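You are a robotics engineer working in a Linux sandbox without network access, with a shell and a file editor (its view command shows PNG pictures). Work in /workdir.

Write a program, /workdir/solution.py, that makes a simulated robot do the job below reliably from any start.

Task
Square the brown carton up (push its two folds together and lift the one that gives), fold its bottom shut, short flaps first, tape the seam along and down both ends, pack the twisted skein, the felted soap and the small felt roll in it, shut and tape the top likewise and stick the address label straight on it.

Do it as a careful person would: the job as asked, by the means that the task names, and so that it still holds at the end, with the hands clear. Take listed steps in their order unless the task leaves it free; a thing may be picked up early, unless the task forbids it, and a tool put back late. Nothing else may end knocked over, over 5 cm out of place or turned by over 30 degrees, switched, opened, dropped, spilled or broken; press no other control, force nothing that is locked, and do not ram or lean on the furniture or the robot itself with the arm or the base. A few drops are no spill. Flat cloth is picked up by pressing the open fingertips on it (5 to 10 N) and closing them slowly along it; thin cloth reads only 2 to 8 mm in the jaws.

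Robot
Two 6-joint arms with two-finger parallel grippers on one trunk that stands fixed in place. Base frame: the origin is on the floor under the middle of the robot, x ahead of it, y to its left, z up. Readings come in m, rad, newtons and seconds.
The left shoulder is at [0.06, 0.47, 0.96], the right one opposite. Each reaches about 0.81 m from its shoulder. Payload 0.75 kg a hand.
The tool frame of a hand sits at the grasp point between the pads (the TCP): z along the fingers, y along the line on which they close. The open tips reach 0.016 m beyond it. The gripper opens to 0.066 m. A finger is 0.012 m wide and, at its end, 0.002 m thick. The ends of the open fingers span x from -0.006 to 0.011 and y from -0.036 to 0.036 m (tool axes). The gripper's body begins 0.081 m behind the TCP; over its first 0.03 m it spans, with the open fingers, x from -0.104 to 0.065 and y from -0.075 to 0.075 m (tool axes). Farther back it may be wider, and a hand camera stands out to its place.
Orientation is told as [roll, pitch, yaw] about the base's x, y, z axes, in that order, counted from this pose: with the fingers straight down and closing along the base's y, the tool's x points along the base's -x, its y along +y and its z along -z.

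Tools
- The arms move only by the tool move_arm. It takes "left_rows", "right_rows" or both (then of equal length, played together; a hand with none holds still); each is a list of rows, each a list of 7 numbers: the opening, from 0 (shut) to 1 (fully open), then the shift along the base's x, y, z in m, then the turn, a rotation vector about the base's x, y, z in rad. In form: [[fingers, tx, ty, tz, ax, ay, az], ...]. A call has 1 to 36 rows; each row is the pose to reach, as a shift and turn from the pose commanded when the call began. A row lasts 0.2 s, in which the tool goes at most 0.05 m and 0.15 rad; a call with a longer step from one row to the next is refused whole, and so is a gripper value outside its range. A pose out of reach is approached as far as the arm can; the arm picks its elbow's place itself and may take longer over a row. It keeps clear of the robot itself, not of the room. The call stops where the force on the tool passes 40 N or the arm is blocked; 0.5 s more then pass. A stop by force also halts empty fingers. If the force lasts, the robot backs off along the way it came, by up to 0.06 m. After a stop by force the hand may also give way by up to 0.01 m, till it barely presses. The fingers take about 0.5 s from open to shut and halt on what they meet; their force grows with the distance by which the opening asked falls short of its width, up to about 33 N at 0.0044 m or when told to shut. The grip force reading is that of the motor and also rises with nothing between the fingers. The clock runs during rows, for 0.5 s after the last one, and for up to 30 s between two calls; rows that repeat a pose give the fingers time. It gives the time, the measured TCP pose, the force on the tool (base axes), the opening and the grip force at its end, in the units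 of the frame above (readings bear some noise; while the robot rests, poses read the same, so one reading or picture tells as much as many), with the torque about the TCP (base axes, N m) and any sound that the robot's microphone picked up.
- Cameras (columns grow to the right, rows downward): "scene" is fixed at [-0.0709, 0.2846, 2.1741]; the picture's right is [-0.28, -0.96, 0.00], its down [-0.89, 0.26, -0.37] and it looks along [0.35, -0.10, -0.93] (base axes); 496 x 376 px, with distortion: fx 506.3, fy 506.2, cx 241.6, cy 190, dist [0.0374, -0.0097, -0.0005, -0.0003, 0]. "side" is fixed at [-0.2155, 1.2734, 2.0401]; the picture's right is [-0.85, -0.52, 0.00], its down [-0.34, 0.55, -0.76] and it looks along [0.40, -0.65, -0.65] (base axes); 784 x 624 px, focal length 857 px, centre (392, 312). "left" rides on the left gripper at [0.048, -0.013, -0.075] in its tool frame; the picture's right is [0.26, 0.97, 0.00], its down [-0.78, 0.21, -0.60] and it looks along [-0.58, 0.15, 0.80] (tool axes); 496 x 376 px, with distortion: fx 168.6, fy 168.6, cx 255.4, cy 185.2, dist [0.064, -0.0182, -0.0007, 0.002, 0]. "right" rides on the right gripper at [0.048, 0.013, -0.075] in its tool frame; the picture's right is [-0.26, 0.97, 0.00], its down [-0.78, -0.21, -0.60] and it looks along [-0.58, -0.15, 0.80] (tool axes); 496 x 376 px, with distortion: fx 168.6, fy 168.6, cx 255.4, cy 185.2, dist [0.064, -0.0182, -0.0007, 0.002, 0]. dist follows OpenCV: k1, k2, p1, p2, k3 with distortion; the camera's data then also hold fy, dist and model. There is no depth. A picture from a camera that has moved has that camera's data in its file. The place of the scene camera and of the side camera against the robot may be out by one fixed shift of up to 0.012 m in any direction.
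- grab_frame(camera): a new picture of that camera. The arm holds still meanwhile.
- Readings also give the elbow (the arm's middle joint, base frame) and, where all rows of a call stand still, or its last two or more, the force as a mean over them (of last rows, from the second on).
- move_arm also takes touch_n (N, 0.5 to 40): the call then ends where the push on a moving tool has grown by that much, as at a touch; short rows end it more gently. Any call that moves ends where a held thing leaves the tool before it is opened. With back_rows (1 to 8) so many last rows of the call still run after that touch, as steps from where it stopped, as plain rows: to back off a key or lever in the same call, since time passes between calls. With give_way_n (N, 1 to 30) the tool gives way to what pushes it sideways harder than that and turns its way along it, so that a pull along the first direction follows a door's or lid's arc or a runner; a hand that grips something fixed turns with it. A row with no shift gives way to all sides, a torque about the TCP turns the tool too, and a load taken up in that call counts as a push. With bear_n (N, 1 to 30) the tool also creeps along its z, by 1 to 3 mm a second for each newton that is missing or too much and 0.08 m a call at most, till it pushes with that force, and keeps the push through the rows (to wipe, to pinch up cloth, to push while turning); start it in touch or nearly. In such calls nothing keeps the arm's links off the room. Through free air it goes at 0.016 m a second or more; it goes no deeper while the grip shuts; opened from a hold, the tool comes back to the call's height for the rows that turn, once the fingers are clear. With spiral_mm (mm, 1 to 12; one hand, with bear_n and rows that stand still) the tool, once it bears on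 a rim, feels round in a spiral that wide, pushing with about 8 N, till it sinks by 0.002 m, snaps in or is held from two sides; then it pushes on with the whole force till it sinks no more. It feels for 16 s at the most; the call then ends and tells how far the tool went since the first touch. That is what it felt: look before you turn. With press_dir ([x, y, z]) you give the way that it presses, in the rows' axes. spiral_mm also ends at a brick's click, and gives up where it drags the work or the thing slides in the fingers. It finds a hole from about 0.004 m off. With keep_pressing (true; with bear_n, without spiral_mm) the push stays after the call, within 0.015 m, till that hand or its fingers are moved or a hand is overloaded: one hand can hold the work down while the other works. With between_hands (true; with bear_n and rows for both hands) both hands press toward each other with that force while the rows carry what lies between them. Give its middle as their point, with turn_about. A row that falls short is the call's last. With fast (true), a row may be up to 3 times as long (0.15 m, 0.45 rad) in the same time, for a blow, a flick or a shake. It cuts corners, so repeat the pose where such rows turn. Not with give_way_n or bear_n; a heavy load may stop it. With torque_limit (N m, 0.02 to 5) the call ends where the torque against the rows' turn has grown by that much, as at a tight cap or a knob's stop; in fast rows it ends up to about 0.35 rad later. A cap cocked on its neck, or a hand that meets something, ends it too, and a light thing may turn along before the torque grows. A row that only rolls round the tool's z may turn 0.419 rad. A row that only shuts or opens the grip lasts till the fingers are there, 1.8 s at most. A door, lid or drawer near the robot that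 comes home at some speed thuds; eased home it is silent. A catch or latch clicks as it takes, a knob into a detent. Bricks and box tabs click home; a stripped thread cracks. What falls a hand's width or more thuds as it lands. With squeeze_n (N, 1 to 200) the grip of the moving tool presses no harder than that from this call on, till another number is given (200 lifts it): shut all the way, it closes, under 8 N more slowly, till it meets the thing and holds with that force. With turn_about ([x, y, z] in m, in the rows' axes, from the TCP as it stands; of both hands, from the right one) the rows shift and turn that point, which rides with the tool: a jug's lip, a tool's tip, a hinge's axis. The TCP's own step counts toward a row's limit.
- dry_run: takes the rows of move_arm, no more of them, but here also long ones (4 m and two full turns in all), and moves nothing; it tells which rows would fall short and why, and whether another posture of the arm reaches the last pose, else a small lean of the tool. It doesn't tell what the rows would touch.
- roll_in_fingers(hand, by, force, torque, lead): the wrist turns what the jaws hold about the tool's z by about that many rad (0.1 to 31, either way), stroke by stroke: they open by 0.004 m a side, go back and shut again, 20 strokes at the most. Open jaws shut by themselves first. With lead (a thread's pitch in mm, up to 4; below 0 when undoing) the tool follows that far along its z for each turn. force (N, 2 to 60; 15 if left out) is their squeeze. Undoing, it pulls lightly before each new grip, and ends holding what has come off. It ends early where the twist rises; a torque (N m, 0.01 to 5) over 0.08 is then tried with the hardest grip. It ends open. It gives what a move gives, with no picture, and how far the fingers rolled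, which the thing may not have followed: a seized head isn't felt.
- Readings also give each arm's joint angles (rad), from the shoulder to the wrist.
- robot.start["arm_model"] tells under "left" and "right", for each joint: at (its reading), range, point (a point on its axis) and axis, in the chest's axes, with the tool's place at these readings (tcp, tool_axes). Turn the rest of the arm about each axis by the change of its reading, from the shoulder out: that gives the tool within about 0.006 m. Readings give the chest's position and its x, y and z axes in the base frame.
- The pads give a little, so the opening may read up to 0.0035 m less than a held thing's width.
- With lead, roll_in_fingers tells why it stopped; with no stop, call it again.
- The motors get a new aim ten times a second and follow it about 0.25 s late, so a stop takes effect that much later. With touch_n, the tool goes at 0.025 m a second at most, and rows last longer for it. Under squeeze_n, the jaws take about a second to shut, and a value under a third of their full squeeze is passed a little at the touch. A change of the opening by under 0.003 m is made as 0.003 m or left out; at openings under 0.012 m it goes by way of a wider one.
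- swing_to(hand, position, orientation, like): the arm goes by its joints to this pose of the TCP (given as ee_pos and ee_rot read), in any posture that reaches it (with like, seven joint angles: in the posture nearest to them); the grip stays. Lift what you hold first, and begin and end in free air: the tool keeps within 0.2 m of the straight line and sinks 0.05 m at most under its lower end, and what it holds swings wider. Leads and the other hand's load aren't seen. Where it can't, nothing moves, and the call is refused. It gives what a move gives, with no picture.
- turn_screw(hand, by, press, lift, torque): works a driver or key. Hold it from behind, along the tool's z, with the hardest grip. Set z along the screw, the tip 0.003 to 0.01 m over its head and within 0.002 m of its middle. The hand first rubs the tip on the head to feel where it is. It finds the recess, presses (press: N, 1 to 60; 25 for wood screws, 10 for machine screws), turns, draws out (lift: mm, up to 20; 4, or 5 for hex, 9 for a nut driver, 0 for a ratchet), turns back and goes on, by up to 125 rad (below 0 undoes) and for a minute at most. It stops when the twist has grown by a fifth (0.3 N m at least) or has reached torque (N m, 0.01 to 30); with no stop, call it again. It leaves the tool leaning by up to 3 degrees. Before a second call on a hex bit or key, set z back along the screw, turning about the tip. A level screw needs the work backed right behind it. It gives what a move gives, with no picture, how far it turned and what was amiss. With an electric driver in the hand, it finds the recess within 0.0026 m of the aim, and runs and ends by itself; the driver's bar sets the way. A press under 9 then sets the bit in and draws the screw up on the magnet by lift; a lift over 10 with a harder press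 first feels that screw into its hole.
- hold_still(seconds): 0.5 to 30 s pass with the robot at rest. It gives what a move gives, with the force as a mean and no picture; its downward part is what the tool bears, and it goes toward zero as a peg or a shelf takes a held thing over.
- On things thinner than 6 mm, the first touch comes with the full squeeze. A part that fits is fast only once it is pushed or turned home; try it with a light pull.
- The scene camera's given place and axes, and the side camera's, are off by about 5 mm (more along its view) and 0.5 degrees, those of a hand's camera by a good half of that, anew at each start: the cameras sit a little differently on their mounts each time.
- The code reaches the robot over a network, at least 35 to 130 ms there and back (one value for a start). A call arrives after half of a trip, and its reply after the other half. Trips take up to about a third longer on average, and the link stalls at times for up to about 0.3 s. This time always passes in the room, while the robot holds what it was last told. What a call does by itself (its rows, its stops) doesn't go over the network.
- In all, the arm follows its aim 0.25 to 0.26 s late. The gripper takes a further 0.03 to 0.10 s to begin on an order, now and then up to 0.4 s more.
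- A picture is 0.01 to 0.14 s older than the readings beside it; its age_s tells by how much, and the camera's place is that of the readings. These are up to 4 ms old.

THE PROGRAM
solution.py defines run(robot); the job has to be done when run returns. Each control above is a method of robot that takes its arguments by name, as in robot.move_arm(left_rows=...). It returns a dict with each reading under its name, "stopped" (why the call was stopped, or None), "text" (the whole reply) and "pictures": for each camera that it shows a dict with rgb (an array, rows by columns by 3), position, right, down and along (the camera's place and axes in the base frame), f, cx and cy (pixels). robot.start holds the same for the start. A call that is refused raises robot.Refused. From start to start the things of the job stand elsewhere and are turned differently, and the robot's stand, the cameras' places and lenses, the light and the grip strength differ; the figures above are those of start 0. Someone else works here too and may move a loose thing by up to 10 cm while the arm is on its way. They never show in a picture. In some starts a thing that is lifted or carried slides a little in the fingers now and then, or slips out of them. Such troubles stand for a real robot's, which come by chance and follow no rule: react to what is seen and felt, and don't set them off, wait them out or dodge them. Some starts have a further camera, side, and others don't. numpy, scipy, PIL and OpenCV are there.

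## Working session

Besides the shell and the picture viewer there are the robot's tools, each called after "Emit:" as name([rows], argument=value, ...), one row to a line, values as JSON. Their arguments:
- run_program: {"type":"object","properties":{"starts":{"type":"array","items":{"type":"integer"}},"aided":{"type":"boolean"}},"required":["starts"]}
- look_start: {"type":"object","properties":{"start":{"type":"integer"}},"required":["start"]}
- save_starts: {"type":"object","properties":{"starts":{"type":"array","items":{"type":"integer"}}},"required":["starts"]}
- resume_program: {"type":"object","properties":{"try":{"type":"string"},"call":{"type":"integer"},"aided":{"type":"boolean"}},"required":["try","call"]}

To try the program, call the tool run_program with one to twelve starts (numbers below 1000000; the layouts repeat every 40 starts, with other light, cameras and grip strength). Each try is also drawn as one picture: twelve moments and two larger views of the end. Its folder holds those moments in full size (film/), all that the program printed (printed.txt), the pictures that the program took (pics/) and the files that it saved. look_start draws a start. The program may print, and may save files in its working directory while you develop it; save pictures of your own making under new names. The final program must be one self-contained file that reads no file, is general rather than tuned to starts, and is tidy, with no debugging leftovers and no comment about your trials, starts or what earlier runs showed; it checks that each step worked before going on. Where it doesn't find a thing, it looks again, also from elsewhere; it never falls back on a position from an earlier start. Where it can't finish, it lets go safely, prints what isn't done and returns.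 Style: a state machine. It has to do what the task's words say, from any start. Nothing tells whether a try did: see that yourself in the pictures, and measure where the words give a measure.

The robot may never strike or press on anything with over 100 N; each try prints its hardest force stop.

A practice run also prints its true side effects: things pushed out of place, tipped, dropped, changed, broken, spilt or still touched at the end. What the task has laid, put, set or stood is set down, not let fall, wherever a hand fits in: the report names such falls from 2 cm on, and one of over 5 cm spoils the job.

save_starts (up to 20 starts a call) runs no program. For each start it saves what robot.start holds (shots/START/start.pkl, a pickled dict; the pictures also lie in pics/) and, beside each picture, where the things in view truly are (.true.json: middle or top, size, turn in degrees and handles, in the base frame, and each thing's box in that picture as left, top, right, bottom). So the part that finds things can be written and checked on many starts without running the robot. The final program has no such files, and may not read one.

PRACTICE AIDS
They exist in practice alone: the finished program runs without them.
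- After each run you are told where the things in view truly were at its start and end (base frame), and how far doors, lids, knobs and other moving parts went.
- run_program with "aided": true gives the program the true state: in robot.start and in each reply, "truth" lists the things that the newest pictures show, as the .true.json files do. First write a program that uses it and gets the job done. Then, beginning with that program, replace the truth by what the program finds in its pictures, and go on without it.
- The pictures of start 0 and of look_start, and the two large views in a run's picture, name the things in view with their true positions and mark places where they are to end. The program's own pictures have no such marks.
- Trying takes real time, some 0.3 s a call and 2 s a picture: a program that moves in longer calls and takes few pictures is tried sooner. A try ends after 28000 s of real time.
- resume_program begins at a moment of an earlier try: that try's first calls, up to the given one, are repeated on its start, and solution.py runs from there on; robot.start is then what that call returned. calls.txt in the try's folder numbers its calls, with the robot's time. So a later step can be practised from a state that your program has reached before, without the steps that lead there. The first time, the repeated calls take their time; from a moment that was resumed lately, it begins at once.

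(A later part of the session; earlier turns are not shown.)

```bash
cd /workdir && cat dev/src/c_job.py
```

```text
# ---------------------------------------------------------------- the job

TRIES = 12
# Angles of flaps from upright, inward. A short flap only passes between long flaps that are ajar.
AJAR, HALF_SHUT, SHUT = -6.0, 25.0, 87.0
GUN_WEIGHT = 3.5 * Z
# The way of the gun's roller, in stretches of points: toward the far end, up from the top, pitch of the gun, push
# toward the far end and push down.
TO_THE_WALL = [[(0.145, 0.04, -98), (0.14, -0.036, -82)]]
UP_THE_WALL = [[(0.119, -0.036, -79, -8)],
               [(0.119, -0.018, -82, -8.5), (0.119, 0.002, -90, -8)]]
ONTO_THE_TOP = [[(0.119, 0.009, -102, -6.5), (0.115, 0.017, -112, -3), (0.095, 0.014, -116, 0, 2.5)],
                [(0.067, 0.012, -116, 0, 8)]]
OVER_THE_EDGE = [[(0.085, 0.028, -116), (0.07, 0.028, -116), (0.07, 0.012, -116, 0, 8.5)]]
ALONG_THE_TOP = [[(0.03, 0.012, -110, 0, 8.5)],
                 [(0.0, 0.012, -110, 0, 8.5), (-0.03, 0.012, -115, 0, 8.5)],
                 [(-0.06, 0.012, -125, 0, 8), (-0.08, 0.012, -135, 0, 7.5)],
                 [(-0.105, 0.012, -146, 0, 7.5), (-0.134, 0.006, -155, 0, 2.5), (-0.132, 0.0, -162)]]
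DOWN_THE_WALL = [[(-0.126, -0.007, -162)], [(-0.119, -0.007, -162, 2)], [(-0.119, -0.009, -162, 4)], [(-0.119, -0.011, -162, 6)],
                 [(-0.119, -0.028, -158, 6)], [(-0.119, -0.052, -152, 6)]]
EFFORTS = 1.0, 1.12, 1.25, 1.4
# The things to pack and where each is laid: from the carton's middle toward its far end and to the left, and the height
# from which it is lowered by feel. They keep to the near end, so that the far flap has room to be creased.
ITEMS = {"skein": (-0.025, -0.034, 0.043), "soap": (-0.025, 0.029, 0.05), "roll": (-0.033, -0.007, 0.057)}
SIZES = {"skein": (0.15, 0.038, 0.037), "roll": (0.13, 0.037, 0.038), "soap": (0.082, 0.054, 0.032)}
# Where the left hand looks from at first (x, y, z, heading, tilt, roll); the right hand mirrors it.
SURVEY = [(0.30, 0.42, 1.02, 0, 15, 0), (0.33, 0.45, 0.98, -50, 30, 0), (0.34, 0.33, 1.0, -60, 45, 50),
          (0.33, 0.22, 0.98, -30, 20, 90), (0.28, 0.18, 1.0, -20, 35, 0), (0.32, 0.17, 0.96, -50, 40, -60),
          (0.30, 0.20, 1.0, 20, 35, -40), (0.33, 0.30, 0.97, 40, 25, 0), (0.27, 0.33, 1.03, -15, 45, 0),
          (0.2, 0.27, 1.04, -10, 20, 0)]


def apart(a, b):
    """How far two places (x, y, yaw) differ, with a turn counted 0.1 m from its middle."""
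    return norm(np.subtract(a[:2], b[:2])) + 0.1 * abs(math.radians(wrap(a[2] - b[2], 180)))


def harder(stretches, effort):
    return [[(*point[:3], *(effort * push for push in point[3:])) for point in stretch] for stretch in stretches]


def footprint(name, place):
    """The blocks that a thing fills."""
    parts = {"gun": [((0.04, 0.0085), (0.104, 0.104, 0.058)), ((-0.09, -0.018), (0.13, 0.024, 0.046)), ((0.12, -0.035), (0.07, 0.06, 0.054))],
             "label": [((0.026, 0), (0.13, 0.12, 0.075))]}.get(name) or [((0, 0), SIZES[name])]
    return [block(level(place) + rot(Z, place[2]) @ vec(*middle, size[2] / 2), place[2], size) for middle, size in parts]


def sprawl(place, fingers=True):
    """Balls that fill the room which the flat carton, and the hands at its folds, take on the table."""
    spots = [(x, y, 0.012) for x in (-0.097, -0.04, 0.18, 0.237) for y in np.linspace(-0.113, 0.113, 7)]
    spots += [(-0.128, -0.02, 0.026), (-0.128, 0.02, 0.026), (ramp(place[1], 0.1, 0.15, -0.175, -0.128), 0, 0.022),
              (0.272, -0.01, 0.024), (0.272, 0.01, 0.024)] * fingers
    return np.array([(*(level(place, TABLE + 0.019) + rot(Z, place[2]) @ vec(x, y, 0)), radius) for x, y, radius in spots])


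def lying(place, opening):
    """The carton that lies on a long wall at a place, with the short walls raised by an angle."""
    return Carton("lying", *(place + 0.072 * cos(opening) * heading(place[2])), opening - 90)


class Job:
    """A state machine: each state does one step, checks it and names the next state."""

    def __init__(self, robot):
        self.hands = Hands(robot)
        self.L, self.R, self.eyes = self.hands.L, self.hands.R, Eyes(self.hands)
        self.go, self.solid = self.hands.go, self.hands.solid
        self.places, self.homes, self.flat, self.opening, self.carton, self.front = {}, {}, None, 0, None, 0.2
        self.visits, self.packed, self.taped, self.labelled = collections.Counter(), set(), set(), False
        self.maybe, self.goal, self.seat, self.label_grip, self.label_bite = [], None, None, None, 0.03

    def step(self, state):
        """Run one state and name the next."""
        self.visits[state] += 1
        if self.visits[state] > TRIES:
            return "give_up"
        try:
            return getattr(self, state)()
        except (Trouble, self.hands.robot.Refused) as trouble:
            print(f"{state}: {trouble}")
            return "done" if state == "give_up" else "recover"

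    def next_step(self):
        """The step that the squared carton, as it was last seen, is ready for."""
        pose, (far, left, near, right) = self.carton.pose, self.carton.flaps
        if pose in ("lying", "on end"):
            return "stand_up" if pose == "lying" else "set_upright"
        if pose in self.taped:
            return "tip_over" if pose == "bottom up" else "press_label" if self.label_on_top() is not None else "take_label"
        if self.to_pack:
            return "pick" if max(left, right) < -25 else "spread"
        if min(left, right) > 72:
            return "check_tape"
        if right > HALF_SHUT:
            return "shove" if self.astray else "fold_near" if abs(left) < 12 else "fold_right"
        if not -14 < left < (3 if pose == "upright" else 14):
            return "spread" if left > 0 else "gather"
        creased = far > SHUT - 4 * min(self.visits["crease_far"], 4) and self.visits["crease_far"] > self.visits["fold_right"]
        return "fold_near" if creased and near > 30 else "fold_short"

    @property
    def to_pack(self):
        return [name for name in ITEMS if name not in self.packed and self.carton.pose == "upright"]

    # ------------------------------------------------------------ mishaps

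    def put_back(self, arm):
        """Set the thing in this hand down at its home."""
        name = arm.holds
        place, way = self.homes[name]
        if name == "gun":
            way = [(p - axes @ (self.seat[0] + self.seat[1] @ HANDLE), axes) for p, axes in way]
        self.hands.enter(arm, [(0.0,)], lambda: way)
        self.go({arm: [way[1], (way[2][0] + 0.002 * Z, None, None, 0.3 * GUN_WEIGHT * (name == "gun"))]}, step=0.009)
        self.hands.jaws([arm], 1, NONE)
        self.note(name, place)
        self.go({arm: way[0]})

    def free_hands(self):
        """Set down what the hands hold, but for the label, and back them off. What has slipped out is sought below."""
        for arm in (self.R, self.L):
            if arm.holds in self.homes and arm.width < 0.012:
                self.places[arm.holds], arm.holds = level(arm.p, self.places[arm.holds][2]), None
            if arm.holds == "carton":
                self.hands.lower(arm, 0.06 * (arm.width > 0.001))
            if arm.holds == "carton" or not arm.holds and arm.width > 0.001:
                self.let_go(arm)
            if arm.holds == "gun":
                self.go({arm: (arm.aim[0] + 0.025 * unit(level(arm.p + arm.R @ self.roller - self.carton.top, 0)), None, None, GUN_WEIGHT)}, step=0.008)
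                self.go({arm: [arm.eased(max(arm.aim_q[2], elbow)) for elbow in (0.75, 0.85, 0.95)]}, swing=0.05)
            back = 0.08 * level(arm.shoulder - arm.p, 0) + np.clip(1.1 - arm.p[2], 0.0, 0.12) * Z
            self.go({arm: (arm.aim[0] + back, None, None, NONE)}, step=0.015)
            self.hands.settle(arm, within=0.006)
            if arm.holds in self.homes:
                self.put_back(arm)

    def recover(self):
        self.free_hands()
        return "survey" if not self.carton else "inspect_lying" if self.carton.pose == "lying" and not self.maybe else "inspect"

    def give_up(self):
        steps = {"square the carton up": self.opening > 72, "shut and tape its bottom": "bottom up" in self.taped,
                 **{f"pack the {name}": name in self.packed for name in ITEMS},
                 "shut and tape its top": "upright" in self.taped, "stick the label on straight": self.labelled}
        print("Not done:", ", ".join(step for step, done in steps.items() if not done))
        self.free_hands()
        return "done"

    # ------------------------------------------------------------ looking

    def lookout(self, arm, target, bearing=105, rise=42, away=0.27):
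        """A pose from which the hand's camera has a target clear of the fingers."""
        toward = bearing * arm.side
        return target + away * (cos(rise) * heading(toward) + sin(rise) * Z), lean(toward + 180, 78 - rise), 1, NONE

    def note(self, name, place):
        self.places[name], self.solid[name] = place, footprint(name, place)

    def locate(self, name, arm):
        """Find a thing anew: from where the hand is, else from other sides. Tells whether it lay as it was thought to."""
        old, views = self.places[name], [self.eyes.look(arm), self.eyes.look()]
        for bearing in (None, 130, 175, 90):
            if bearing:
                self.hands.travel({arm: self.lookout(arm, level(old), -bearing, 55, 0.3)})
                views = views[-2:] + [self.eyes.look(arm), self.eyes.look()]
            place, score = spot(name, views, old, 0.25 if bearing else 0.13)
            if score > 0.45:
                self.note(name, level(place, old[2] + wrap(place[2] - old[2], 180)))
                return not bearing and apart(old, place) < 0.015
        raise Trouble(f"the {name} is not to be seen")

    def lies_before(self, arm, name):
        """Whether a hand that is close to a thing sees it in its place."""
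        view, place = self.eyes.look(arm), self.places[name]
        if name == "label":
            off, share = label_offset(view, place)
            return share > 0.45 and norm(off) < 0.02
        return apart(spot(name, [view], place, 0.13)[0], place) < 0.025

    def reach_for(self, arm, name, options, way_for):
        """Go to the second point of the best way to a thing, and see at both points that it still lies there. Gives that way."""
        for attempt in range(5):
            chosen = self.hands.enter(arm, options, way_for, [name])
            if self.locate(name, arm):
                way = way_for(*chosen)
                self.go({arm: way[1]}, free=True)
                if attempt > 1 or self.lies_before(arm, name):
                    return way
                self.go({arm: way[0]})
        raise Trouble(f"the {name} does not stay where it is seen")

    def taken(self, arm, name, way):
        """Note that a hand has taken a thing by this way; the tape gun keeps its first home."""
        arm.holds, self.solid[name] = name, []
        if name in ITEMS or name not in self.homes:
            self.homes[name] = self.places[name], [pose[:2] for pose in way]

    def watch(self, *arms, flaps=()):
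        """Find the carton anew, and the angles of these flaps; these arms are free to go and look."""
        for bearing, span, least in ((105, 0.13, 0.72), (135, 0.13, 0.68), (80, 0.24, 0.64)):
            if arms:
                self.hands.travel({arm: self.lookout(arm, self.carton.middle + 0.03 * Z, bearing, 51, 0.29) for arm in arms})
            numbers, share, carton = find_carton([self.carton] + self.maybe, self.eyes.look_all(), flaps, span)
            if share > least:
                carton.numbers = numbers
                self.carton, self.solid["carton"], self.maybe = carton, carton.blocks(), []
                return
        raise Trouble("the carton does not show as it should")

    def confirm(self):
        """Make sure that nobody has moved the carton while a hand was on its way."""
        numbers, share, carton = find_carton([self.carton], self.eyes.look_all(), (), 0.13)
        if share > 0.68 and apart(numbers, carton.numbers) > 0.015:
            carton.numbers = numbers
            raise Trouble("the carton has been moved")

    def inspect(self):
        """Look at the squared carton with the free hands, and name the step that it is ready for."""
        loose = self.carton.pose in {"bottom up", "upright"} - self.taped
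        self.watch(*(arm for arm in (self.L, self.R) if not arm.holds), flaps=FLAPS * loose)
        return self.next_step()

    def watch_lying(self, wide=0.132):
        """Find the lying carton anew, flat or opened by some angle; tells whether it shows."""
        views = self.eyes.look_all()

        def find(place, angle, span):
            if angle < 5:
                return *find_flat(views, place, span, min(40, 8 + 230 * span)), 0
            numbers, share = lying(place, angle).fit(views, span)
            return numbers[:3] + 0.072 * sin(numbers[3]) * heading(numbers[2]), share, 90 + numbers[3]

        others = sorted((a for a in (0, 12, 26, 42, 58, 74, 88) if abs(a - self.opening) > 5), key=lambda a: abs(a - self.opening))
        for angle, span in [(self.opening, 0.024), (self.opening, wide)] + [(a, wide) for a in others]:
            place, share, angle = find(self.flat, angle, span)
            if share > 0.6:
                place, share, angle = find(place, angle, 0.006)
            if share > 0.72:
                self.flat, self.opening, self.carton = place, angle, lying(place, angle)
                self.solid["carton"] = self.carton.blocks() if angle else []
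                return True
        return False

    def lies_still(self):
        place, opening = self.flat, self.opening
        return self.watch_lying() and apart(place, self.flat) < 0.008 and abs(opening - self.opening) < 6

    def inspect_lying(self):
        """Look at the lying carton with both hands, and name the step that it is ready for."""
        middle = level(self.flat, TABLE + 0.07 * sin(self.opening)) + 0.07 * cos(self.opening) * heading(self.flat[2])
        for bearing, away, wide in ((125, 0.27, 0.132), (100, 0.33, 0.25)):
            self.hands.travel({arm: self.lookout(arm, middle, bearing, away=away) for arm in (self.L, self.R)})
            if self.watch_lying(wide):
                return "make_room" if self.opening < 14 else "flatten" if self.opening < 72 else "stand_up"
        raise Trouble("the lying carton is not to be seen")

    def survey(self):
        """Look round with both hands, calibrate on what is seen and find the things."""
        self.solid["back"], views = [between((0.5, -1, 0), (1, 1, 1.04))], []
        for x, y, z, toward, tilt, roll in SURVEY:
            self.hands.travel({arm: (vec(x, y * arm.side, z), lean(toward * arm.side, tilt, roll * arm.side), 1)
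                               for arm in (self.L, self.R)})
            views += [self.eyes.look(self.L), self.eyes.look(self.R)]
        views.append(self.eyes.look())
        self.flat, share = self.eyes.calibrate(views)
        if share < 0.55:
< truncated lines 270-808 >
...ip_at(point + 0.05 * Z - 0.02 * inward, axes, 0, NONE), tip_at(point + 0.012 * Z, axes), tip_at(point, axes, 0, -12 * Z)]

        way = press(*self.hands.enter(self.L, [(0.0, roll) for roll in (90, -90)], press))
        self.go({self.L: way[1]}, free=True)
        self.go({self.L: way[2]}, step=0.006)

    def tape(self):
        """Roll tape up the far wall, along the seam and down the near wall, and tear it off over the blade.

        The left hand holds the flaps down till the tape does, and then steps aside.
        """
        L, R, left = self.L, self.R, heading(self.carton.yaw + 90)
        self.hands.enter(R, [(0.0,)], lambda: self.taping(self.seat), ["carton", "hand"])
        laid = self.start_tape()
        if laid and L.grip:
            self.go({L: [(L.p + 0.04 * Z, None, None, NONE), (L.p + 0.05 * Z + 0.1 * left,)]}, step=0.02)
            self.steady()
        laid = laid and self.roll_tape(ALONG_THE_TOP[1:]) >= 4 and self.end_tape()
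        self.tear_tape()
        if not laid and self.visits["tape"] % 2:
            return "right_gun"
        self.go({L: [(L.p + 0.03 * Z, None, None, NONE), (L.p + 0.06 * Z + 0.08 * left, None, 1)]}, step=0.02)
        return "put_gun"

    def put_gun(self):
        self.seat_gun()
        self.put_back(self.R)
        return "check_tape"

    def check_tape(self):
        """Look at the seam and at both end walls; where tape is missing, another strip is laid."""
        carton = self.carton
        self.watch(self.L, self.R, flaps=[LEFT, RIGHT])
        self.hands.travel({arm: self.lookout(arm, carton.top - 0.04 * Z, bearing, 33, 0.26) for arm, bearing in ((self.L, 125), (self.R, 62))})
        shown = carton.tape_shown(self.eyes.look_all())
        if (shown[np.isfinite(shown)] < 0.22).any():
            return "shove" if self.astray else "fold_left"
        self.taped.add(carton.pose)
        self.visits.clear()
        carton.flaps[:] = 90
        return self.next_step()

    # ------------------------------------------------------------ turning the carton over

    def heave(self, after, along, heights, options):
        """Take the carton between both hands and move it into another pose. Options: dislike, spin and slant of a hand."""
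        carton = self.carton

        def way(arm, spin, slant):
            inward = heading(carton.yaw - 90 * arm.side)
            axes = rot(heading(carton.yaw + 90), -spin) @ lean(azimuth(inward), 90 - slant)
            p = tip_at(carton.middle + along * heading(carton.yaw) - 0.0735 * inward + 0.009 * Z, axes)[0]
            poses = self.swing(p, axes, after, heights, -1)
            pushes = [10 * heading(yaw - 90 * arm.side) for yaw in np.linspace(carton.yaw, after.yaw, len(poses))]
            end, last, out = poses[-1][0] + (after.lift - 0.003 - heights[-1]) * Z, poses[-1][1], -unit(pushes[-1])
            return ([(p - 0.05 * inward + 0.05 * Z, axes, 0.7, NONE), (p - 0.025 * inward, axes), (p - 0.003 * inward, axes), (p, axes, 0.7, pushes[0])]
                    + [(*pose, None, push) for pose, push in zip(poses, pushes)]
                    + [(end, last), (end, last, None, NONE), (end + 0.03 * out, last), (end + 0.05 * out + 0.07 * Z, last)])

        ways = {}
        for arm in (self.L, self.R):
            ways[arm] = way(arm, *self.hands.enter(arm, options, lambda *chosen: way(arm, *chosen), ["carton", "hand"]))
        self.confirm()
        self.go({arm: poses[1] for arm, poses in ways.items()}, free=True)
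        self.expect(after)
        for part, step in ((slice(2, 4), 0.01), (slice(4, -4), 0.02), (slice(-4, -1), 0.008), (slice(-1, None), 0.03)):
            self.go({arm: poses[part] for arm, poses in ways.items()}, step=step)
        return self.inspect()

    def shove(self):
        """Bring a carton whose flaps give no hold any more back to where it is taped."""
        after = self.carton.at(self.taping_berth())
        return self.heave(after, -0.01, [after.lift + 0.012] * 4, [(0.02 * slant, 0, slant) for slant in (10, 20, 30, 40, 55)])

    def tip_over(self):
        """Turn the carton onto its far end."""
        options = [(0.03 * abs(slant - 7) + 0.002 * abs(spin - 15), spin, slant) for spin in (-45, -15, 15, 45) for slant in (7, 12, 17)]
        return self.heave(Carton("on end", *self.berth(0, 0.05)), -0.05, (0.138, 0.162, 0.176, 0.179, 0.171, 0.153, 0.125), options)

    def set_upright(self):
        """Take the left flap and stand the carton on its taped bottom."""
        goals = {yaw: Carton("upright", *self.berth(yaw, self.packing_y)) for yaw in (-20, -10, 0, 10)}

        def onward(p, R, yaw):
            return self.swing(p, R, goals[yaw], (0.109, 0.135, 0.145, 0.142, 0.13, 0.112, 0.088, 0.052))

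        options = [(0.01 * abs(tilt - 40) + 0.01 * abs(yaw + 20), 0.015, -tilt, roll, yaw)
                   for tilt in (20, 30, 40) for roll in (0, 180) for yaw in goals]
        way, yaw = self.pinch(self.L, LEFT, options, onward)
        self.set_down(self.L, way, goals[yaw])
        self.let_go(self.L)
        return self.inspect()

    # ------------------------------------------------------------ packing

    def both_sides(self, way_for):
        """Lead each hand along its way for the long flap on its side, both at once, so that their pushes cancel."""
        ways, options = {}, [(0.01 * abs(tilt - 15), tilt, roll) for tilt in (5, 15, 25, 35, 45) for roll in (0, 180)]
        for arm, flap in ((self.L, LEFT), (self.R, RIGHT)):
            ways[arm] = way_for(flap, *self.hands.enter(arm, options, lambda *chosen: way_for(flap, *chosen), ["carton", "hand"]))
        self.confirm()
        self.go({arm: way[1] for arm, way in ways.items()}, free=True)
        self.go({arm: way[2:-1] for arm, way in ways.items()}, step=0.01)
        self.go({arm: way[-1] for arm, way in ways.items()})

    def spread(self):
        """Bend both long flaps outward, so that a hand fits between them, or else a short flap."""
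        carton, limit = self.carton, -80 if self.to_pack else -20

        def bend(flap, tilt, roll):
            inward = carton.crease(flap)[2]
            axes = rot(np.cross(inward, Z), 20) @ lean(carton.yaw, tilt, roll)
            finger = 0.033 * axes[:, 1] * np.sign(axes[:, 1] @ inward)
            arc = [tip_at(carton.on_flap(flap, angle, 0.046, -0.002) - finger, axes, 1, 6 * (sin(angle) * Z - cos(angle) * inward))
                   for angle in np.linspace(carton.flaps[flap], limit, 7)]
            return ([(arc[0][0] + 0.02 * inward + z * Z, axes, 1, NONE) for z in (0.07, 0)] + arc
                    + [(arc[1][0] + 0.008 * inward + z * Z, axes, 1, NONE) for z in (0.005, 0.07)])

        self.both_sides(bend)
        carton.flaps[[LEFT, RIGHT]] = limit / 2
        return self.inspect()

    def look_inside(self):
        """Note which things lie in the carton."""
        carton = self.carton
        self.hands.travel({self.L: tip_at(carton.middle + 0.15 * Z - 0.01 * heading(carton.yaw), lean(carton.yaw - 10, 14, 180), 1)})
        view = self.eyes.look(self.L)
        floor = level(carton.middle, TABLE + 0.035) + np.array([rot(Z, carton.yaw) @ vec(x, y, 0) for x in np.linspace(-0.1, 0.1, 41)
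                                                                for y in np.linspace(-0.065, 0.065, 27)])
        self.packed |= {name for name in ITEMS if (view.shows(PARTS[name][0][0], floor) > 0).sum() > 15}

    def grasp(self, name):
        """Shut the left hand on a thing to pack; tells whether it holds it."""
        L, (length, width, _) = self.L, SIZES[name]

        def take(turned, tilt):
            place, grip = self.places[name], min(1.0, (width + 0.022) / JAWS)
            return [tip_at(level(place, TABLE + z), lean(place[2] + turned, tilt), grip, NONE) for z in (0.11, 0.05, 0.007)]

        way = self.reach_for(L, name, [(0.03 * abs(tilt - 4), turned, tilt) for turned in (0, 180) for tilt in (-8, 4, 14)], take)
        self.hands.settle(L, within=0.002)
        self.go({L: way[2]}, step=0.01)
        self.hands.jaws([L], 0)
        if not width - 0.014 < L.width < width + 0.005:
            self.hands.jaws([L], 1)
            self.go({L: way[0]})
            return False
        self.taken(L, name, way)
        L.load = np.array([(k * (length / 2 - 0.015), 0, 0.004, 0.028) for k in (-1, 0, 1)])
        return True

    def pick(self):
        """Take up the next thing that is not in the carton."""
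        self.look_inside()
        if not self.to_pack:
            return self.inspect()
        if not self.grasp(self.to_pack[0]):
            return "pick"
        self.go({self.L: (self.L.aim[0] + 0.173 * Z,)}, step=0.015)
        return "stow"

    def stow(self):
        """Lay the thing into the carton: two go side by side, the third in the groove between them."""
        L, carton, name = self.L, self.carton, self.L.holds
        along, aside, high = ITEMS[name]
        bed, seam = level(carton.middle) + rot(Z, carton.yaw) @ vec(along, aside, 0), heading(carton.yaw)
        shaft = [tip_at(bed + k * (0.007 + along) * -seam + z * Z, rot(seam, 410 * aside * slant) @ lean(carton.yaw, tilt))
                 for k, z, slant, tilt in ((1, 0.215, 0, 22), (1, 0.14, 0, 14), (1, 0.09, 1, 10), (0, high + 0.01, 1, 2), (0, high, 1, 2))]
        self.hands.travel({L: shaft[0]})
        self.confirm()
        self.go({L: shaft[1:3]}, step=0.02, free=True)
        self.go({L: shaft[3:]}, step=0.012)
        self.hands.lower(L, high - 0.015)
        self.hands.jaws([L], min(1.0, (SIZES[name][1] + 0.009) / JAWS))
        self.go({L: [(L.aim[0] + 0.035 * Z,)] + shaft[2::-1]}, step=0.015)
        return "pick"

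    def gather(self):
        """Bend both long flaps in, so that they spring back upright."""
        carton = self.carton

        def bend(flap, tilt, roll):
            inward = carton.crease(flap)[2]
            axes = rot(np.cross(inward, Z), 24) @ lean(carton.yaw, tilt, roll)
            arc = [tip_at(carton.on_flap(flap, angle, 0.048, 0.004) + min(0.0, 0.03 * sin(angle)) * inward, axes, 0, 4 * inward)
                   for angle in np.linspace(carton.flaps[flap], -8 - 0.55 * carton.flaps[flap], 7)]
            return ([(arc[0][0] - 0.015 * inward + z * Z, axes, 0, NONE) for z in (0.07, 0)] + arc
                    + [(arc[-1][0] - 0.05 * inward, axes, 0, NONE), (arc[-1][0] - 0.06 * inward + 0.07 * Z, axes)])

        self.both_sides(bend)
        carton.flaps[[LEFT, RIGHT]] = AJAR
        return self.inspect()

    # ------------------------------------------------------------ labelling

    def laying(self, toward, axes):
        """The way that sets the hanging end of the label on the carton and lowers the rest after it."""
        end = self.carton.top + 0.052 * heading(toward) - 0.024 * heading(self.carton.yaw + 90)
        return [tip_at(end - 0.092 * cos(angle) * heading(toward) + (0.095 * sin(angle) + up) * Z, rot(Z, toward) @ axes)
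                for angle, up in ((45, 0.035), (45, 0), (30, 0), (15, 0), (4, 0))]

    def label_on_top(self):
        """The place of the label on the carton, if it lies there."""
        views = [self.eyes.look(arm) for arm in (self.L, self.R) if not arm.holds] + [self.eyes.look()]
        place, score = spot("label", views, self.carton.top, 0.06, self.carton.top[2] - PARTS["label"][0][1])
        return place if score > 0.5 and not self.R.holds else None

    def take_label(self):
        """Pinch the label's free edge and peel it off the dispenser."""
        R = self.R
        if R.holds:
            return "stick_label"

        def peel(skew, roll, turned):
            place, axes, bite = self.places["label"], lean(0, 55, roll) @ rot(Y, skew), self.label_bite + ramp(abs(skew), 30, 60, 0, 0.005)
            edge, back = level(place, TABLE + 0.079) - bite * heading(place[2]), -rot(Z, place[2]) @ unit(level(axes[:, 2], 0) + 0.3 * X)
            way = [tip_at(edge + far * back + up * Z, rot(Z, place[2]) @ axes, 0.7) for far, up in ((0.06, 0.05), (0.04, 0), (0, 0), (0.01, 0.09))]
            return way + self.laying(self.carton.yaw + turned, axes)

        options = [(0.0003 * skew ** 2, skew, roll, turned) for skew in range(-60, 61, 15) for roll in (90, -90) for turned in (0, 180)]
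        way = self.reach_for(R, "label", options, peel)
        self.hands.settle(R)
        off, share = label_offset(self.eyes.look(R), self.places["label"])
        self.go({R: (way[2][0] + off * (share > 0.45),)}, step=0.008)
        self.hands.settle(R, within=0.002)
        self.hands.jaws([R], 0)
        R.holds, R.load, self.label_grip = "label", np.array([(0, 0, 0.075, 0.05)]), rot(Z, -self.places["label"][2]) @ R.R
        caught = R.width > 0.0025
        if not caught:
            self.go({R: way[3][:2]}, step=0.008)
            if R.width > 0.00015 or not self.lies_before(R, "label"):
                return "stick_label"
        self.label_bite += 0.005 if caught else -0.004
        self.let_go(R)
        return "take_label"

    def reach_top(self, points):
        """Travel with the left hand to above the carton; gives the way of its fingertips down onto each point and up again."""
        def dabs(tilt, roll):
            return [tip_at(point + z * Z, lean(self.carton.yaw - 90, tilt, roll), 0.6, push * Z)
                    for point in points for z, push in ((0.025, 0), (0, -6), (0.025, 0))]

        return dabs(*self.hands.enter(self.L, [(0.02 * tilt, tilt, roll) for tilt in (15, 25, 35, 45) for roll in (0, 180)], dabs))

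    def stick_label(self):
        """Lay the label along the seam, and hold it down while the right fingers slide off it."""
        L, R, carton = self.L, self.R, self.carton
        toward, = self.hands.enter(R, [(0.0, carton.yaw + turned) for turned in (0, 180)], lambda toward: self.laying(toward, self.label_grip))
        ahead, left = heading(toward), heading(carton.yaw + 90)
        self.hands.settle(R)
        self.confirm()
        self.go({R: self.laying(toward, self.label_grip)[1:]}, step=0.006)
        way = self.reach_top([carton.top + 0.022 * ahead - 0.014 * left])
        self.go({L: way[1]}, step=0.005)
        self.hands.jaws([R], 0.15)
        self.go({R: (R.aim[0] - 0.04 * ahead,)}, step=0.004)
        self.go({R: (R.aim[0] - 0.02 * ahead - 0.08 * left + 0.05 * Z,), L: way[2]})
        return self.inspect()

    def press_label(self):
        """Press the label on all over, and see that it lies straight."""
        L, place = self.L, self.label_on_top()
        if place is not None:
            points = [level(place, self.carton.top[2]) + rot(Z, place[2]) @ vec(x, y, 0)
                      for x, y in ((-0.025, 0.02), (-0.025, -0.02), (0.025, -0.02), (0.025, 0.02))]
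            self.go({L: self.reach_top(points)}, step=0.008)
        self.watch(L, self.R)
        place = self.label_on_top()
        if place is None:
            return "take_label"
        self.labelled = abs(wrap(place[2] - self.carton.yaw, 180)) < 8
        return "done" if self.labelled else "give_up"
```

```bash
cd /workdir && sed -n 268,545p dev/src/c_job.py
```

```text
        self.flat, share = self.eyes.calibrate(views)
        if share < 0.55:
            return "survey"
        self.front = table_front(views)
        self.solid["back"] = [between((self.front + 0.35, -0.02, 0), (1, 0.7, 1.04)), between((self.front + 0.49, -1, 0), (1, 1, 1.1))]
        for name in PARTS:
            side = 1 if name in ITEMS else -1
            place, score = spot(name, [v for v in views if not v.arm or v.arm.side == side], (self.front + 0.2, 0.36 * side), 0.3)
            if score < 0.4:
                return "survey"
            self.note(name, place)
        self.carton = lying(self.flat, 0)
        return "make_room"

    # ------------------------------------------------------------ squaring the carton

    def berth(self, yaw, wish, nearest=0.36, high=0.18):
        """A place for the standing carton at the table's front, as near to the y wished for as other things allow."""
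        x = max(nearest, self.front + 0.03 + 0.05 * abs(cos(yaw)) + 0.025 * abs(sin(yaw)))
        rim = np.array([rot(Z, yaw) @ vec(a, b, 0.03) for a in np.linspace(-0.105, 0.105, 5) for b in (-0.07, 0, 0.07)])
        things = [b for name in ITEMS for b in self.solid.get(name, [])]
        hand = self.R.balls(*self.to_handle(25, 0)[-1])

        def cost(y):
            balls = np.column_stack([rim + vec(x, y, TABLE), np.full(len(rim), 0.045)])
            walls = block((x, y, TABLE), yaw, (LONG + 0.03, SHORT + 0.03, 2 * high))
            return abs(y - wish) + 8 * overlap(balls, self.solid["gun"]) + 5 * overlap(balls, things) + 8 * overlap(hand, [walls])

        return vec(x, min(np.arange(-0.08, 0.12, 0.005), key=cost), yaw)

    def taping_berth(self):
        """With the seam across the right arm, the gun reaches both of its ends."""
        place = self.berth(-27, ramp(self.front, 0.29, 0.37, 0.015, -0.01), 0.385 if self.carton.pose == "upright" else 0.36)
        return level(place, azimuth(place - self.R.shoulder) - 84)

    @property
    def astray(self):
        return apart(self.carton.numbers, self.taping_berth()) > 0.035 + 0.01 * self.visits["shove"]

    @property
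    def packing_y(self):
        """The farther off the table is, the nearer to the left arm the carton is packed."""
        return ramp(self.front, 0.28, 0.38, 0.04, 0.09)

    def crowding(self, place, fingers=True):
        """How much the flat carton would run into other things at this place."""
        balls = sprawl(place, fingers)
        return overlap(balls, self.solid["gun"]) + 0.5 * overlap(balls, [b for name in ITEMS for b in self.solid[name]])

    def hindrance(self, name, place):
        """How much a thing to pack would be in the way at this place: of squaring, or of the hand beside the open carton."""
        return overlap(sprawl(self.goal), footprint(name, place)) + max(0.0, self.packing_y + 0.21 - place[1])

    def make_room(self):
        """Choose where both hands get at the flat carton's folds, and name what has to be done first."""
        def cost(place):
            left, right = (level(place) + along * heading(place[2]) for along in (-0.12, 0.26))
            return (10 * self.crowding(place) + 3 * max(0.0, abs(place[0] - x - 0.01) - 0.02) + max(0.0, abs(place[1] - 0.12) - 0.04)
                    + 4 * max(0.0, norm(right - level(self.R.shoulder)) - 0.58) + 0.004 * max(0.0, abs(place[2] + 86) - 8)
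                    + 0.05 * max(0.0, place[2] + 25 - azimuth(left - self.L.shoulder))
                    + 0.3 * apart(place, self.flat) + 5 * self.crowding((place + self.flat) / 2, False))

        x = max(0.37, self.front + 0.07)
        best = min((vec(x + dx, self.flat[1] + dy, yaw) for dx in (-0.015, 0, 0.02, 0.04)
                    for dy in np.arange(-0.1, 0.061, 0.01) for yaw in range(-102, -69, 6)), key=cost)
        stays = cost(self.flat) < cost(best) + 0.07 * (1 + self.visits["slide"])
        self.goal = self.flat if stays else best
        if self.visits["clear"] < 5 and any(self.hindrance(name, self.places[name]) > 0.004 for name in ITEMS):
            return "clear"
        return "square" if stays else "slide"

    def clear(self):
        """Lay the thing that is most in the way aside."""
        L, name = self.L, max(ITEMS, key=lambda name: self.hindrance(name, self.places[name]))
        others = [b for other in ITEMS if other != name for b in self.solid[other]]

        def dislike(place):
            spots = [(k * SIZES[name][0], 0) for k in (-0.4, 0.4)] + [(0, -0.022), (0, 0.022)]
            room = np.array([(*(level(place, TABLE + 0.019) + rot(Z, place[2]) @ vec(x, y, 0)), 0.04) for x, y in spots])
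            return 60 * (overlap(room, others) + self.hindrance(name, place - 0.025 * Y)) + apart(place, self.places[name])

        def down(*place):
            return [(level(place, L.aim[0][2] + z), rot(Z, place[2] - azimuth(-L.aim[1][:, 0])) @ L.aim[1]) for z in (0.06, 0.025, 0)]

        if self.grasp(name):
            leftmost = max(0.39, *(self.places[other][1] for other in ITEMS))
            places = [vec(x, y, yaw) for x in np.arange(max(0.31, self.front + 0.08), self.front + 0.26, 0.02)
                      for y in np.arange(leftmost, 0.25, -0.015) for yaw in (-25, 0, 25)]
            place = self.hands.choose(L, [(dislike(place), *place) for place in places], down)[0]
            self.homes[name] = vec(*place), down(*place)
            self.go({L: (L.aim[0] + 0.06 * Z,)}, step=0.015)
            self.put_back(L)
        return "make_room"

    def slide(self):
        """Drag the flat carton to its goal under the fingertips; to turn it takes both hands."""
        start, goal = self.flat, self.goal

        def drag(along, toward, tilt):
            R, places = lean(toward, tilt), [start + (goal - start) * k for k in (0, 0.5, 1)]
            way = [tip_at(level(p, TABLE + 0.007) + along * heading(p[2]), rot(Z, p[2] - start[2]) @ R, 1,
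                          4 * units(level(p - start, 0)) - 6 * Z) for p in places]
            return [(way[0][0] + 0.06 * Z, R, 1, NONE)] + way + [(way[-1][0] + 0.1 * Z, way[-1][1], 1, NONE)]

        def options(arm, *alongs):
            return {arm: [(5 * abs(along - 0.07) + 0.02 * tilt, along, azimuth(level(start) + along * heading(start[2]) - arm.shoulder), tilt)
                          for along in alongs or (-0.03, 0.02, 0.07, 0.12, 0.17) for tilt in (0, 6, 12)]}

        def cost(team):
            return sum(self.hands.choose(arm, team[arm], drag)[2] for arm in team) + 0.2 * abs(goal[2] - start[2]) * (len(team) == 1)

        team = min(options(self.L), options(self.R), {**options(self.L, -0.06), **options(self.R, 0.2)}, key=cost)
        ways = {arm: drag(*self.hands.enter(arm, team[arm], drag)) for arm in team}
        if self.lies_still():
            self.go({arm: way[1:-1] for arm, way in ways.items()}, step=0.01)
            self.go({arm: (arm.p + 0.08 * Z, None, None, NONE) for arm in team})
            self.flat = goal
        return "inspect_lying"

    def square(self):
        """Push the two folds together, lift the right one, and bend the walls well over so that they spring back square."""
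        L, R, yaw = self.L, self.R, self.flat[2]
        e, shift, effort = heading(yaw), np.clip(self.flat[1] - 0.05, 0.05, 0.12), ramp(self.visits["square"], 1, 4, 1, 1.4)
        left, right = level(self.flat) - 0.128 * e, level(self.flat) + 0.268 * e

        def both(up, inward=0.0, force=0.0):
            return {L: tip_at(left + inward * e + up * Z, lean(yaw, 4), 0.6, force * e),
                    R: tip_at(right - inward * e + up * Z, lean(yaw + 180, 14), 0, -force * e)}

        def lifted(angles, effort=1.0):
            ways = {L: [], R: []}
            for angle in angles:
                force = min(effort * np.interp(angle, [0, 10, 30, 60, 90], [19, 17, 10, 7, 6]), L.hardest(e), R.hardest(e))
                slide, arc = ramp(angle, 30, 90, 0, 1), SHORT * ((cos(angle) - 1) * e + sin(angle) * Z)
                ways[L].append(tip_at(left + slide * (shift * e + 0.008 * Z), lean(yaw, ramp(angle, 14, 85, 4, 52)), None, force * e))
                ways[R].append(tip_at(right + slide * (shift * e - 0.025 * Z) + arc, lean(yaw + 180, ramp(angle, 40, 90, 14, 0)), None, -force * e))
            return ways

        def over(angle, force):
            return tip_at(top + 0.125 * (cos(angle) * e + (sin(angle) - 1) * Z),
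                          lean(yaw + 160, ramp(angle, 100, 140, 0, 25), -20), None, force * (-4 * e - 10 * Z))

        self.hands.travel({arm: (p, axes, 1) for arm, (p, axes, *_) in both(0.09).items()})
        if not self.lies_still():
            return "inspect_lying"
        self.go(both(0.015), step=0.02, free=True)
        self.hands.settle(L, R, within=0.003)
        self.go(both(-0.006), step=0.005)
        left[2], right[2] = L.tip[2] + 0.0028, R.tip[2] + 0.005
        self.go(both(0.0), step=0.005)
        self.hands.creep(both(0.0, 0.018), 4)
        self.go(both(0.0, 0.02, 2), step=0.005)
        left, right = L.tip, R.tip
        self.go(lifted([0], effort), step=0.005)
        span = norm(L.tip - R.tip)
        self.go(lifted([2, 4, 6, 8, 10, 14, 18, 22, 26, 30], effort), step=0.006)
        if not 0.004 < span - norm(L.tip - R.tip) < 0.03:
            self.go(lifted([20, 10, 4], 0.4), step=0.01)
            self.go({arm: [(arm.p + k * 0.02 * e + 0.005 * Z, None, None, NONE), (arm.p + k * 0.04 * e + 0.09 * Z,)]
                     for arm, k in ((L, -1), (R, 1))})
            return "inspect_lying"
        self.go(lifted(range(40, 91, 10)), step=0.01)
        self.flat, self.opening, top = self.flat + shift * e, 84, R.tip - 0.004 * Z
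        self.go({R: tip_at(top, R.aim[1], None, -5 * e - 10 * Z)}, step=0.005)
        self.go({L: [tip_at(L.tip + 0.05 * Z - 0.03 * e, L.aim[1], None, NONE), tip_at(left + 0.19 * Z - 0.1 * e, lean(yaw, 13))]})
        self.go({R: [over(angle, ramp(angle, 90, 120, 1, 0.3)) for angle in range(95, 151, 5)]}, step=0.01)
        self.go({R: [over(angle, 0) for angle in range(150, 99, -10)] + [(top + 0.06 * Z,), (top + 0.1 * Z + 0.02 * e,)]}, step=0.02)
        self.solid["carton"] = lying(self.flat, self.opening).blocks()
        return "inspect_lying"

    def flatten(self):
        """Press a carton that is only ajar flat again, to begin anew."""
        e, axes = heading(self.flat[2]), lean(self.flat[2] + 180, 10)
        way = [tip_at(level(self.flat, TABLE + 0.004) + (0.05 + SHORT * cos(angle)) * e + SHORT * sin(angle) * Z, axes, 1, -5 * Z)
               for angle in np.linspace(self.opening, 0, 8)]
        self.hands.travel({self.R: (way[0][0] + 0.04 * Z, axes, 1)})
        self.go({self.R: way + [(way[-1][0] + 0.1 * Z, axes, 1, NONE)]}, step=0.015)
        self.opening = 8
        return "inspect_lying"

    # ------------------------------------------------------------ holding the carton by a flap

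    def pinch(self, arm, flap, options, onward=lambda p, R, *more: []):
        """Take hold of a flap. Options: dislike, along, tilt, roll and what more the way onward needs. Gives that way."""
        def way(along, tilt, roll, *more):
            p, R = self.carton.pinched(flap, self.carton.flaps[flap], along, tilt, roll)
            off = self.carton.pinched(flap, self.carton.flaps[flap], along, tilt, roll, 0.11)[0]
            poses = [(off - 0.02 * R[:, 2], R, 1, NONE), (p, R)] + onward(p, R, *more)
            return poses + [self.withdrawn(*poses[-1])]

        chosen = self.hands.enter(arm, options, way)
        poses = way(*chosen)
        self.confirm()
        self.go({arm: poses[1]}, step=0.015)
        self.hands.jaws([arm], 0)
        if not 0.001 < arm.width < 0.009:
            raise Trouble("no flap is between the fingers")
        arm.holds = "carton"
        return poses[2:-1], *chosen[3:]

    @staticmethod
    def withdrawn(p, R):
        return p - 0.035 * R[:, 2] + 0.025 * Z, R

    def let_go(self, *arms):
        self.hands.jaws(arms, 1, NONE)
        self.go({arm: self.withdrawn(*arm.aim) for arm in arms})

    def swing(self, p, R, after, heights, sense=1):
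        """The way of a hand that holds the carton while this turns into another pose; heights are those of its middle."""
        start, axis = self.carton, sense * rotvec(after.attitude @ self.carton.attitude.T)
        way = []
        for k, height in zip(np.linspace(0, 1, len(heights)), heights):
            Q = rot(Z, start.yaw + k * (after.yaw - start.yaw)) @ turn(k * axis) @ rot(Z, -start.yaw)
            way.append((level(start.middle + k * (after.middle - start.middle), TABLE + height) + Q @ (p - start.middle), Q @ R))
        return way

    def expect(self, after):
        """The carton is about to be moved; till it is seen again, it may also be as it was."""
        self.carton, self.solid["carton"], self.maybe = after, after.blocks(), [self.carton]

    def set_down(self, arm, way, after):
        self.expect(after)
        self.go({arm: way[:-1]}, step=0.025)
        self.go({arm: (*way[-1], None, -2 * Z)}, step=0.01)

    def carry(self, arm, place):
        """Slide the carton, which this hand holds, to a place."""
        after, lift = self.carton.at(place), self.carton.lift
        self.set_down(arm, self.swing(*arm.aim, after, (lift + 0.004, lift + 0.01, lift + 0.01, lift + 0.01, lift + 0.008, lift)), after)

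    def stand_up(self):
        """Take a short bottom flap and stand the carton on its other end."""
        goals = {yaw: Carton("bottom up", *self.berth(yaw, 0.03), self.carton.numbers[3]) for yaw in (-85, -70, -55)}

        def onward(p, R, yaw):
            return self.swing(p, R, goals[yaw], (0.074, 0.13, 0.17, 0.18, 0.185, 0.175, 0.16, 0.1215))

        options = [(0.01 * abs(tilt - 45) + 0.01 * abs(yaw + 85) + 5 * abs(along + 0.015), along, tilt, roll, yaw)
                   for along in (-0.015, -0.04) for tilt in (30, 45, 55) for roll in (0, 180) for yaw in goals]
        way, yaw = self.pinch(self.L, NEAR, options, onward)
        self.set_down(self.L, way, goals[yaw])
        self.let_go(self.L)
        return self.inspect()

    # ------------------------------------------------------------ shutting an end

    def hold(self, arm, along, place):
        """Take the right long flap toward one end, raise it upright, slide the carton to a place, and press it down."""
        carton, after = self.carton, Carton(self.carton.pose, *place)

        def onward(p, axes, *grasp):
            raised = [carton.pinched(RIGHT, angle, *grasp) for angle in np.linspace(carton.flaps[RIGHT], AJAR, 4)]
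            return raised + self.swing(*raised[-1], after, [after.lift] * 3)

        grasps = [(along, -np.sign(along) * tilt, roll) for tilt in (0, 10, 20, 30, 42) for roll in (0, 180)]
        way, *_ = self.pinch(arm, RIGHT, [(0.02 * abs(abs(grasp[1]) - 20), *grasp, *grasp) for grasp in grasps], onward)
        self.go({arm: [(*pose, None, -2 * Z) for pose in way[:4]]}, step=0.012)
        carton.flaps[RIGHT] = AJAR
        if apart(after.numbers, carton.numbers) > 0.025:
            self.carry(arm, place)
        self.go({arm: (None, None, None, -4 * Z)})
        self.watch(self.hands.other(arm))

    def push_short(self, flap, angles, aside, tilt, grip, force):
        """The way of two fingertips on a short flap, so far to the left of its middle."""
        inward, left = self.carton.crease(flap)[2], heading(self.carton.yaw + 90)
        axes = lean(azimuth(inward), tilt)
        arc = [tip_at(self.carton.on_flap(flap, angle, 0.05, 0.003) + aside * left, axes, grip, force * (cos(angle) * inward - sin(angle) * Z))
               for angle in angles]
        return [(arc[0][0] - 0.06 * inward + 0.02 * Z, axes, grip, NONE), (arc[0][0] - 0.025 * inward, axes)] + arc

    def true_up(self):
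        """Take a short flap in each hand, and bring the walls square while the carton slides to lie between the arms."""
        after, grasps = Carton(self.carton.pose, *self.berth(-80, 0.02)), {}

        def onward(flap, *grasp):
            stages = [Carton(after.pose, *numbers) for numbers in np.linspace(self.carton.numbers[:4], after.numbers[:4], 5)]
```

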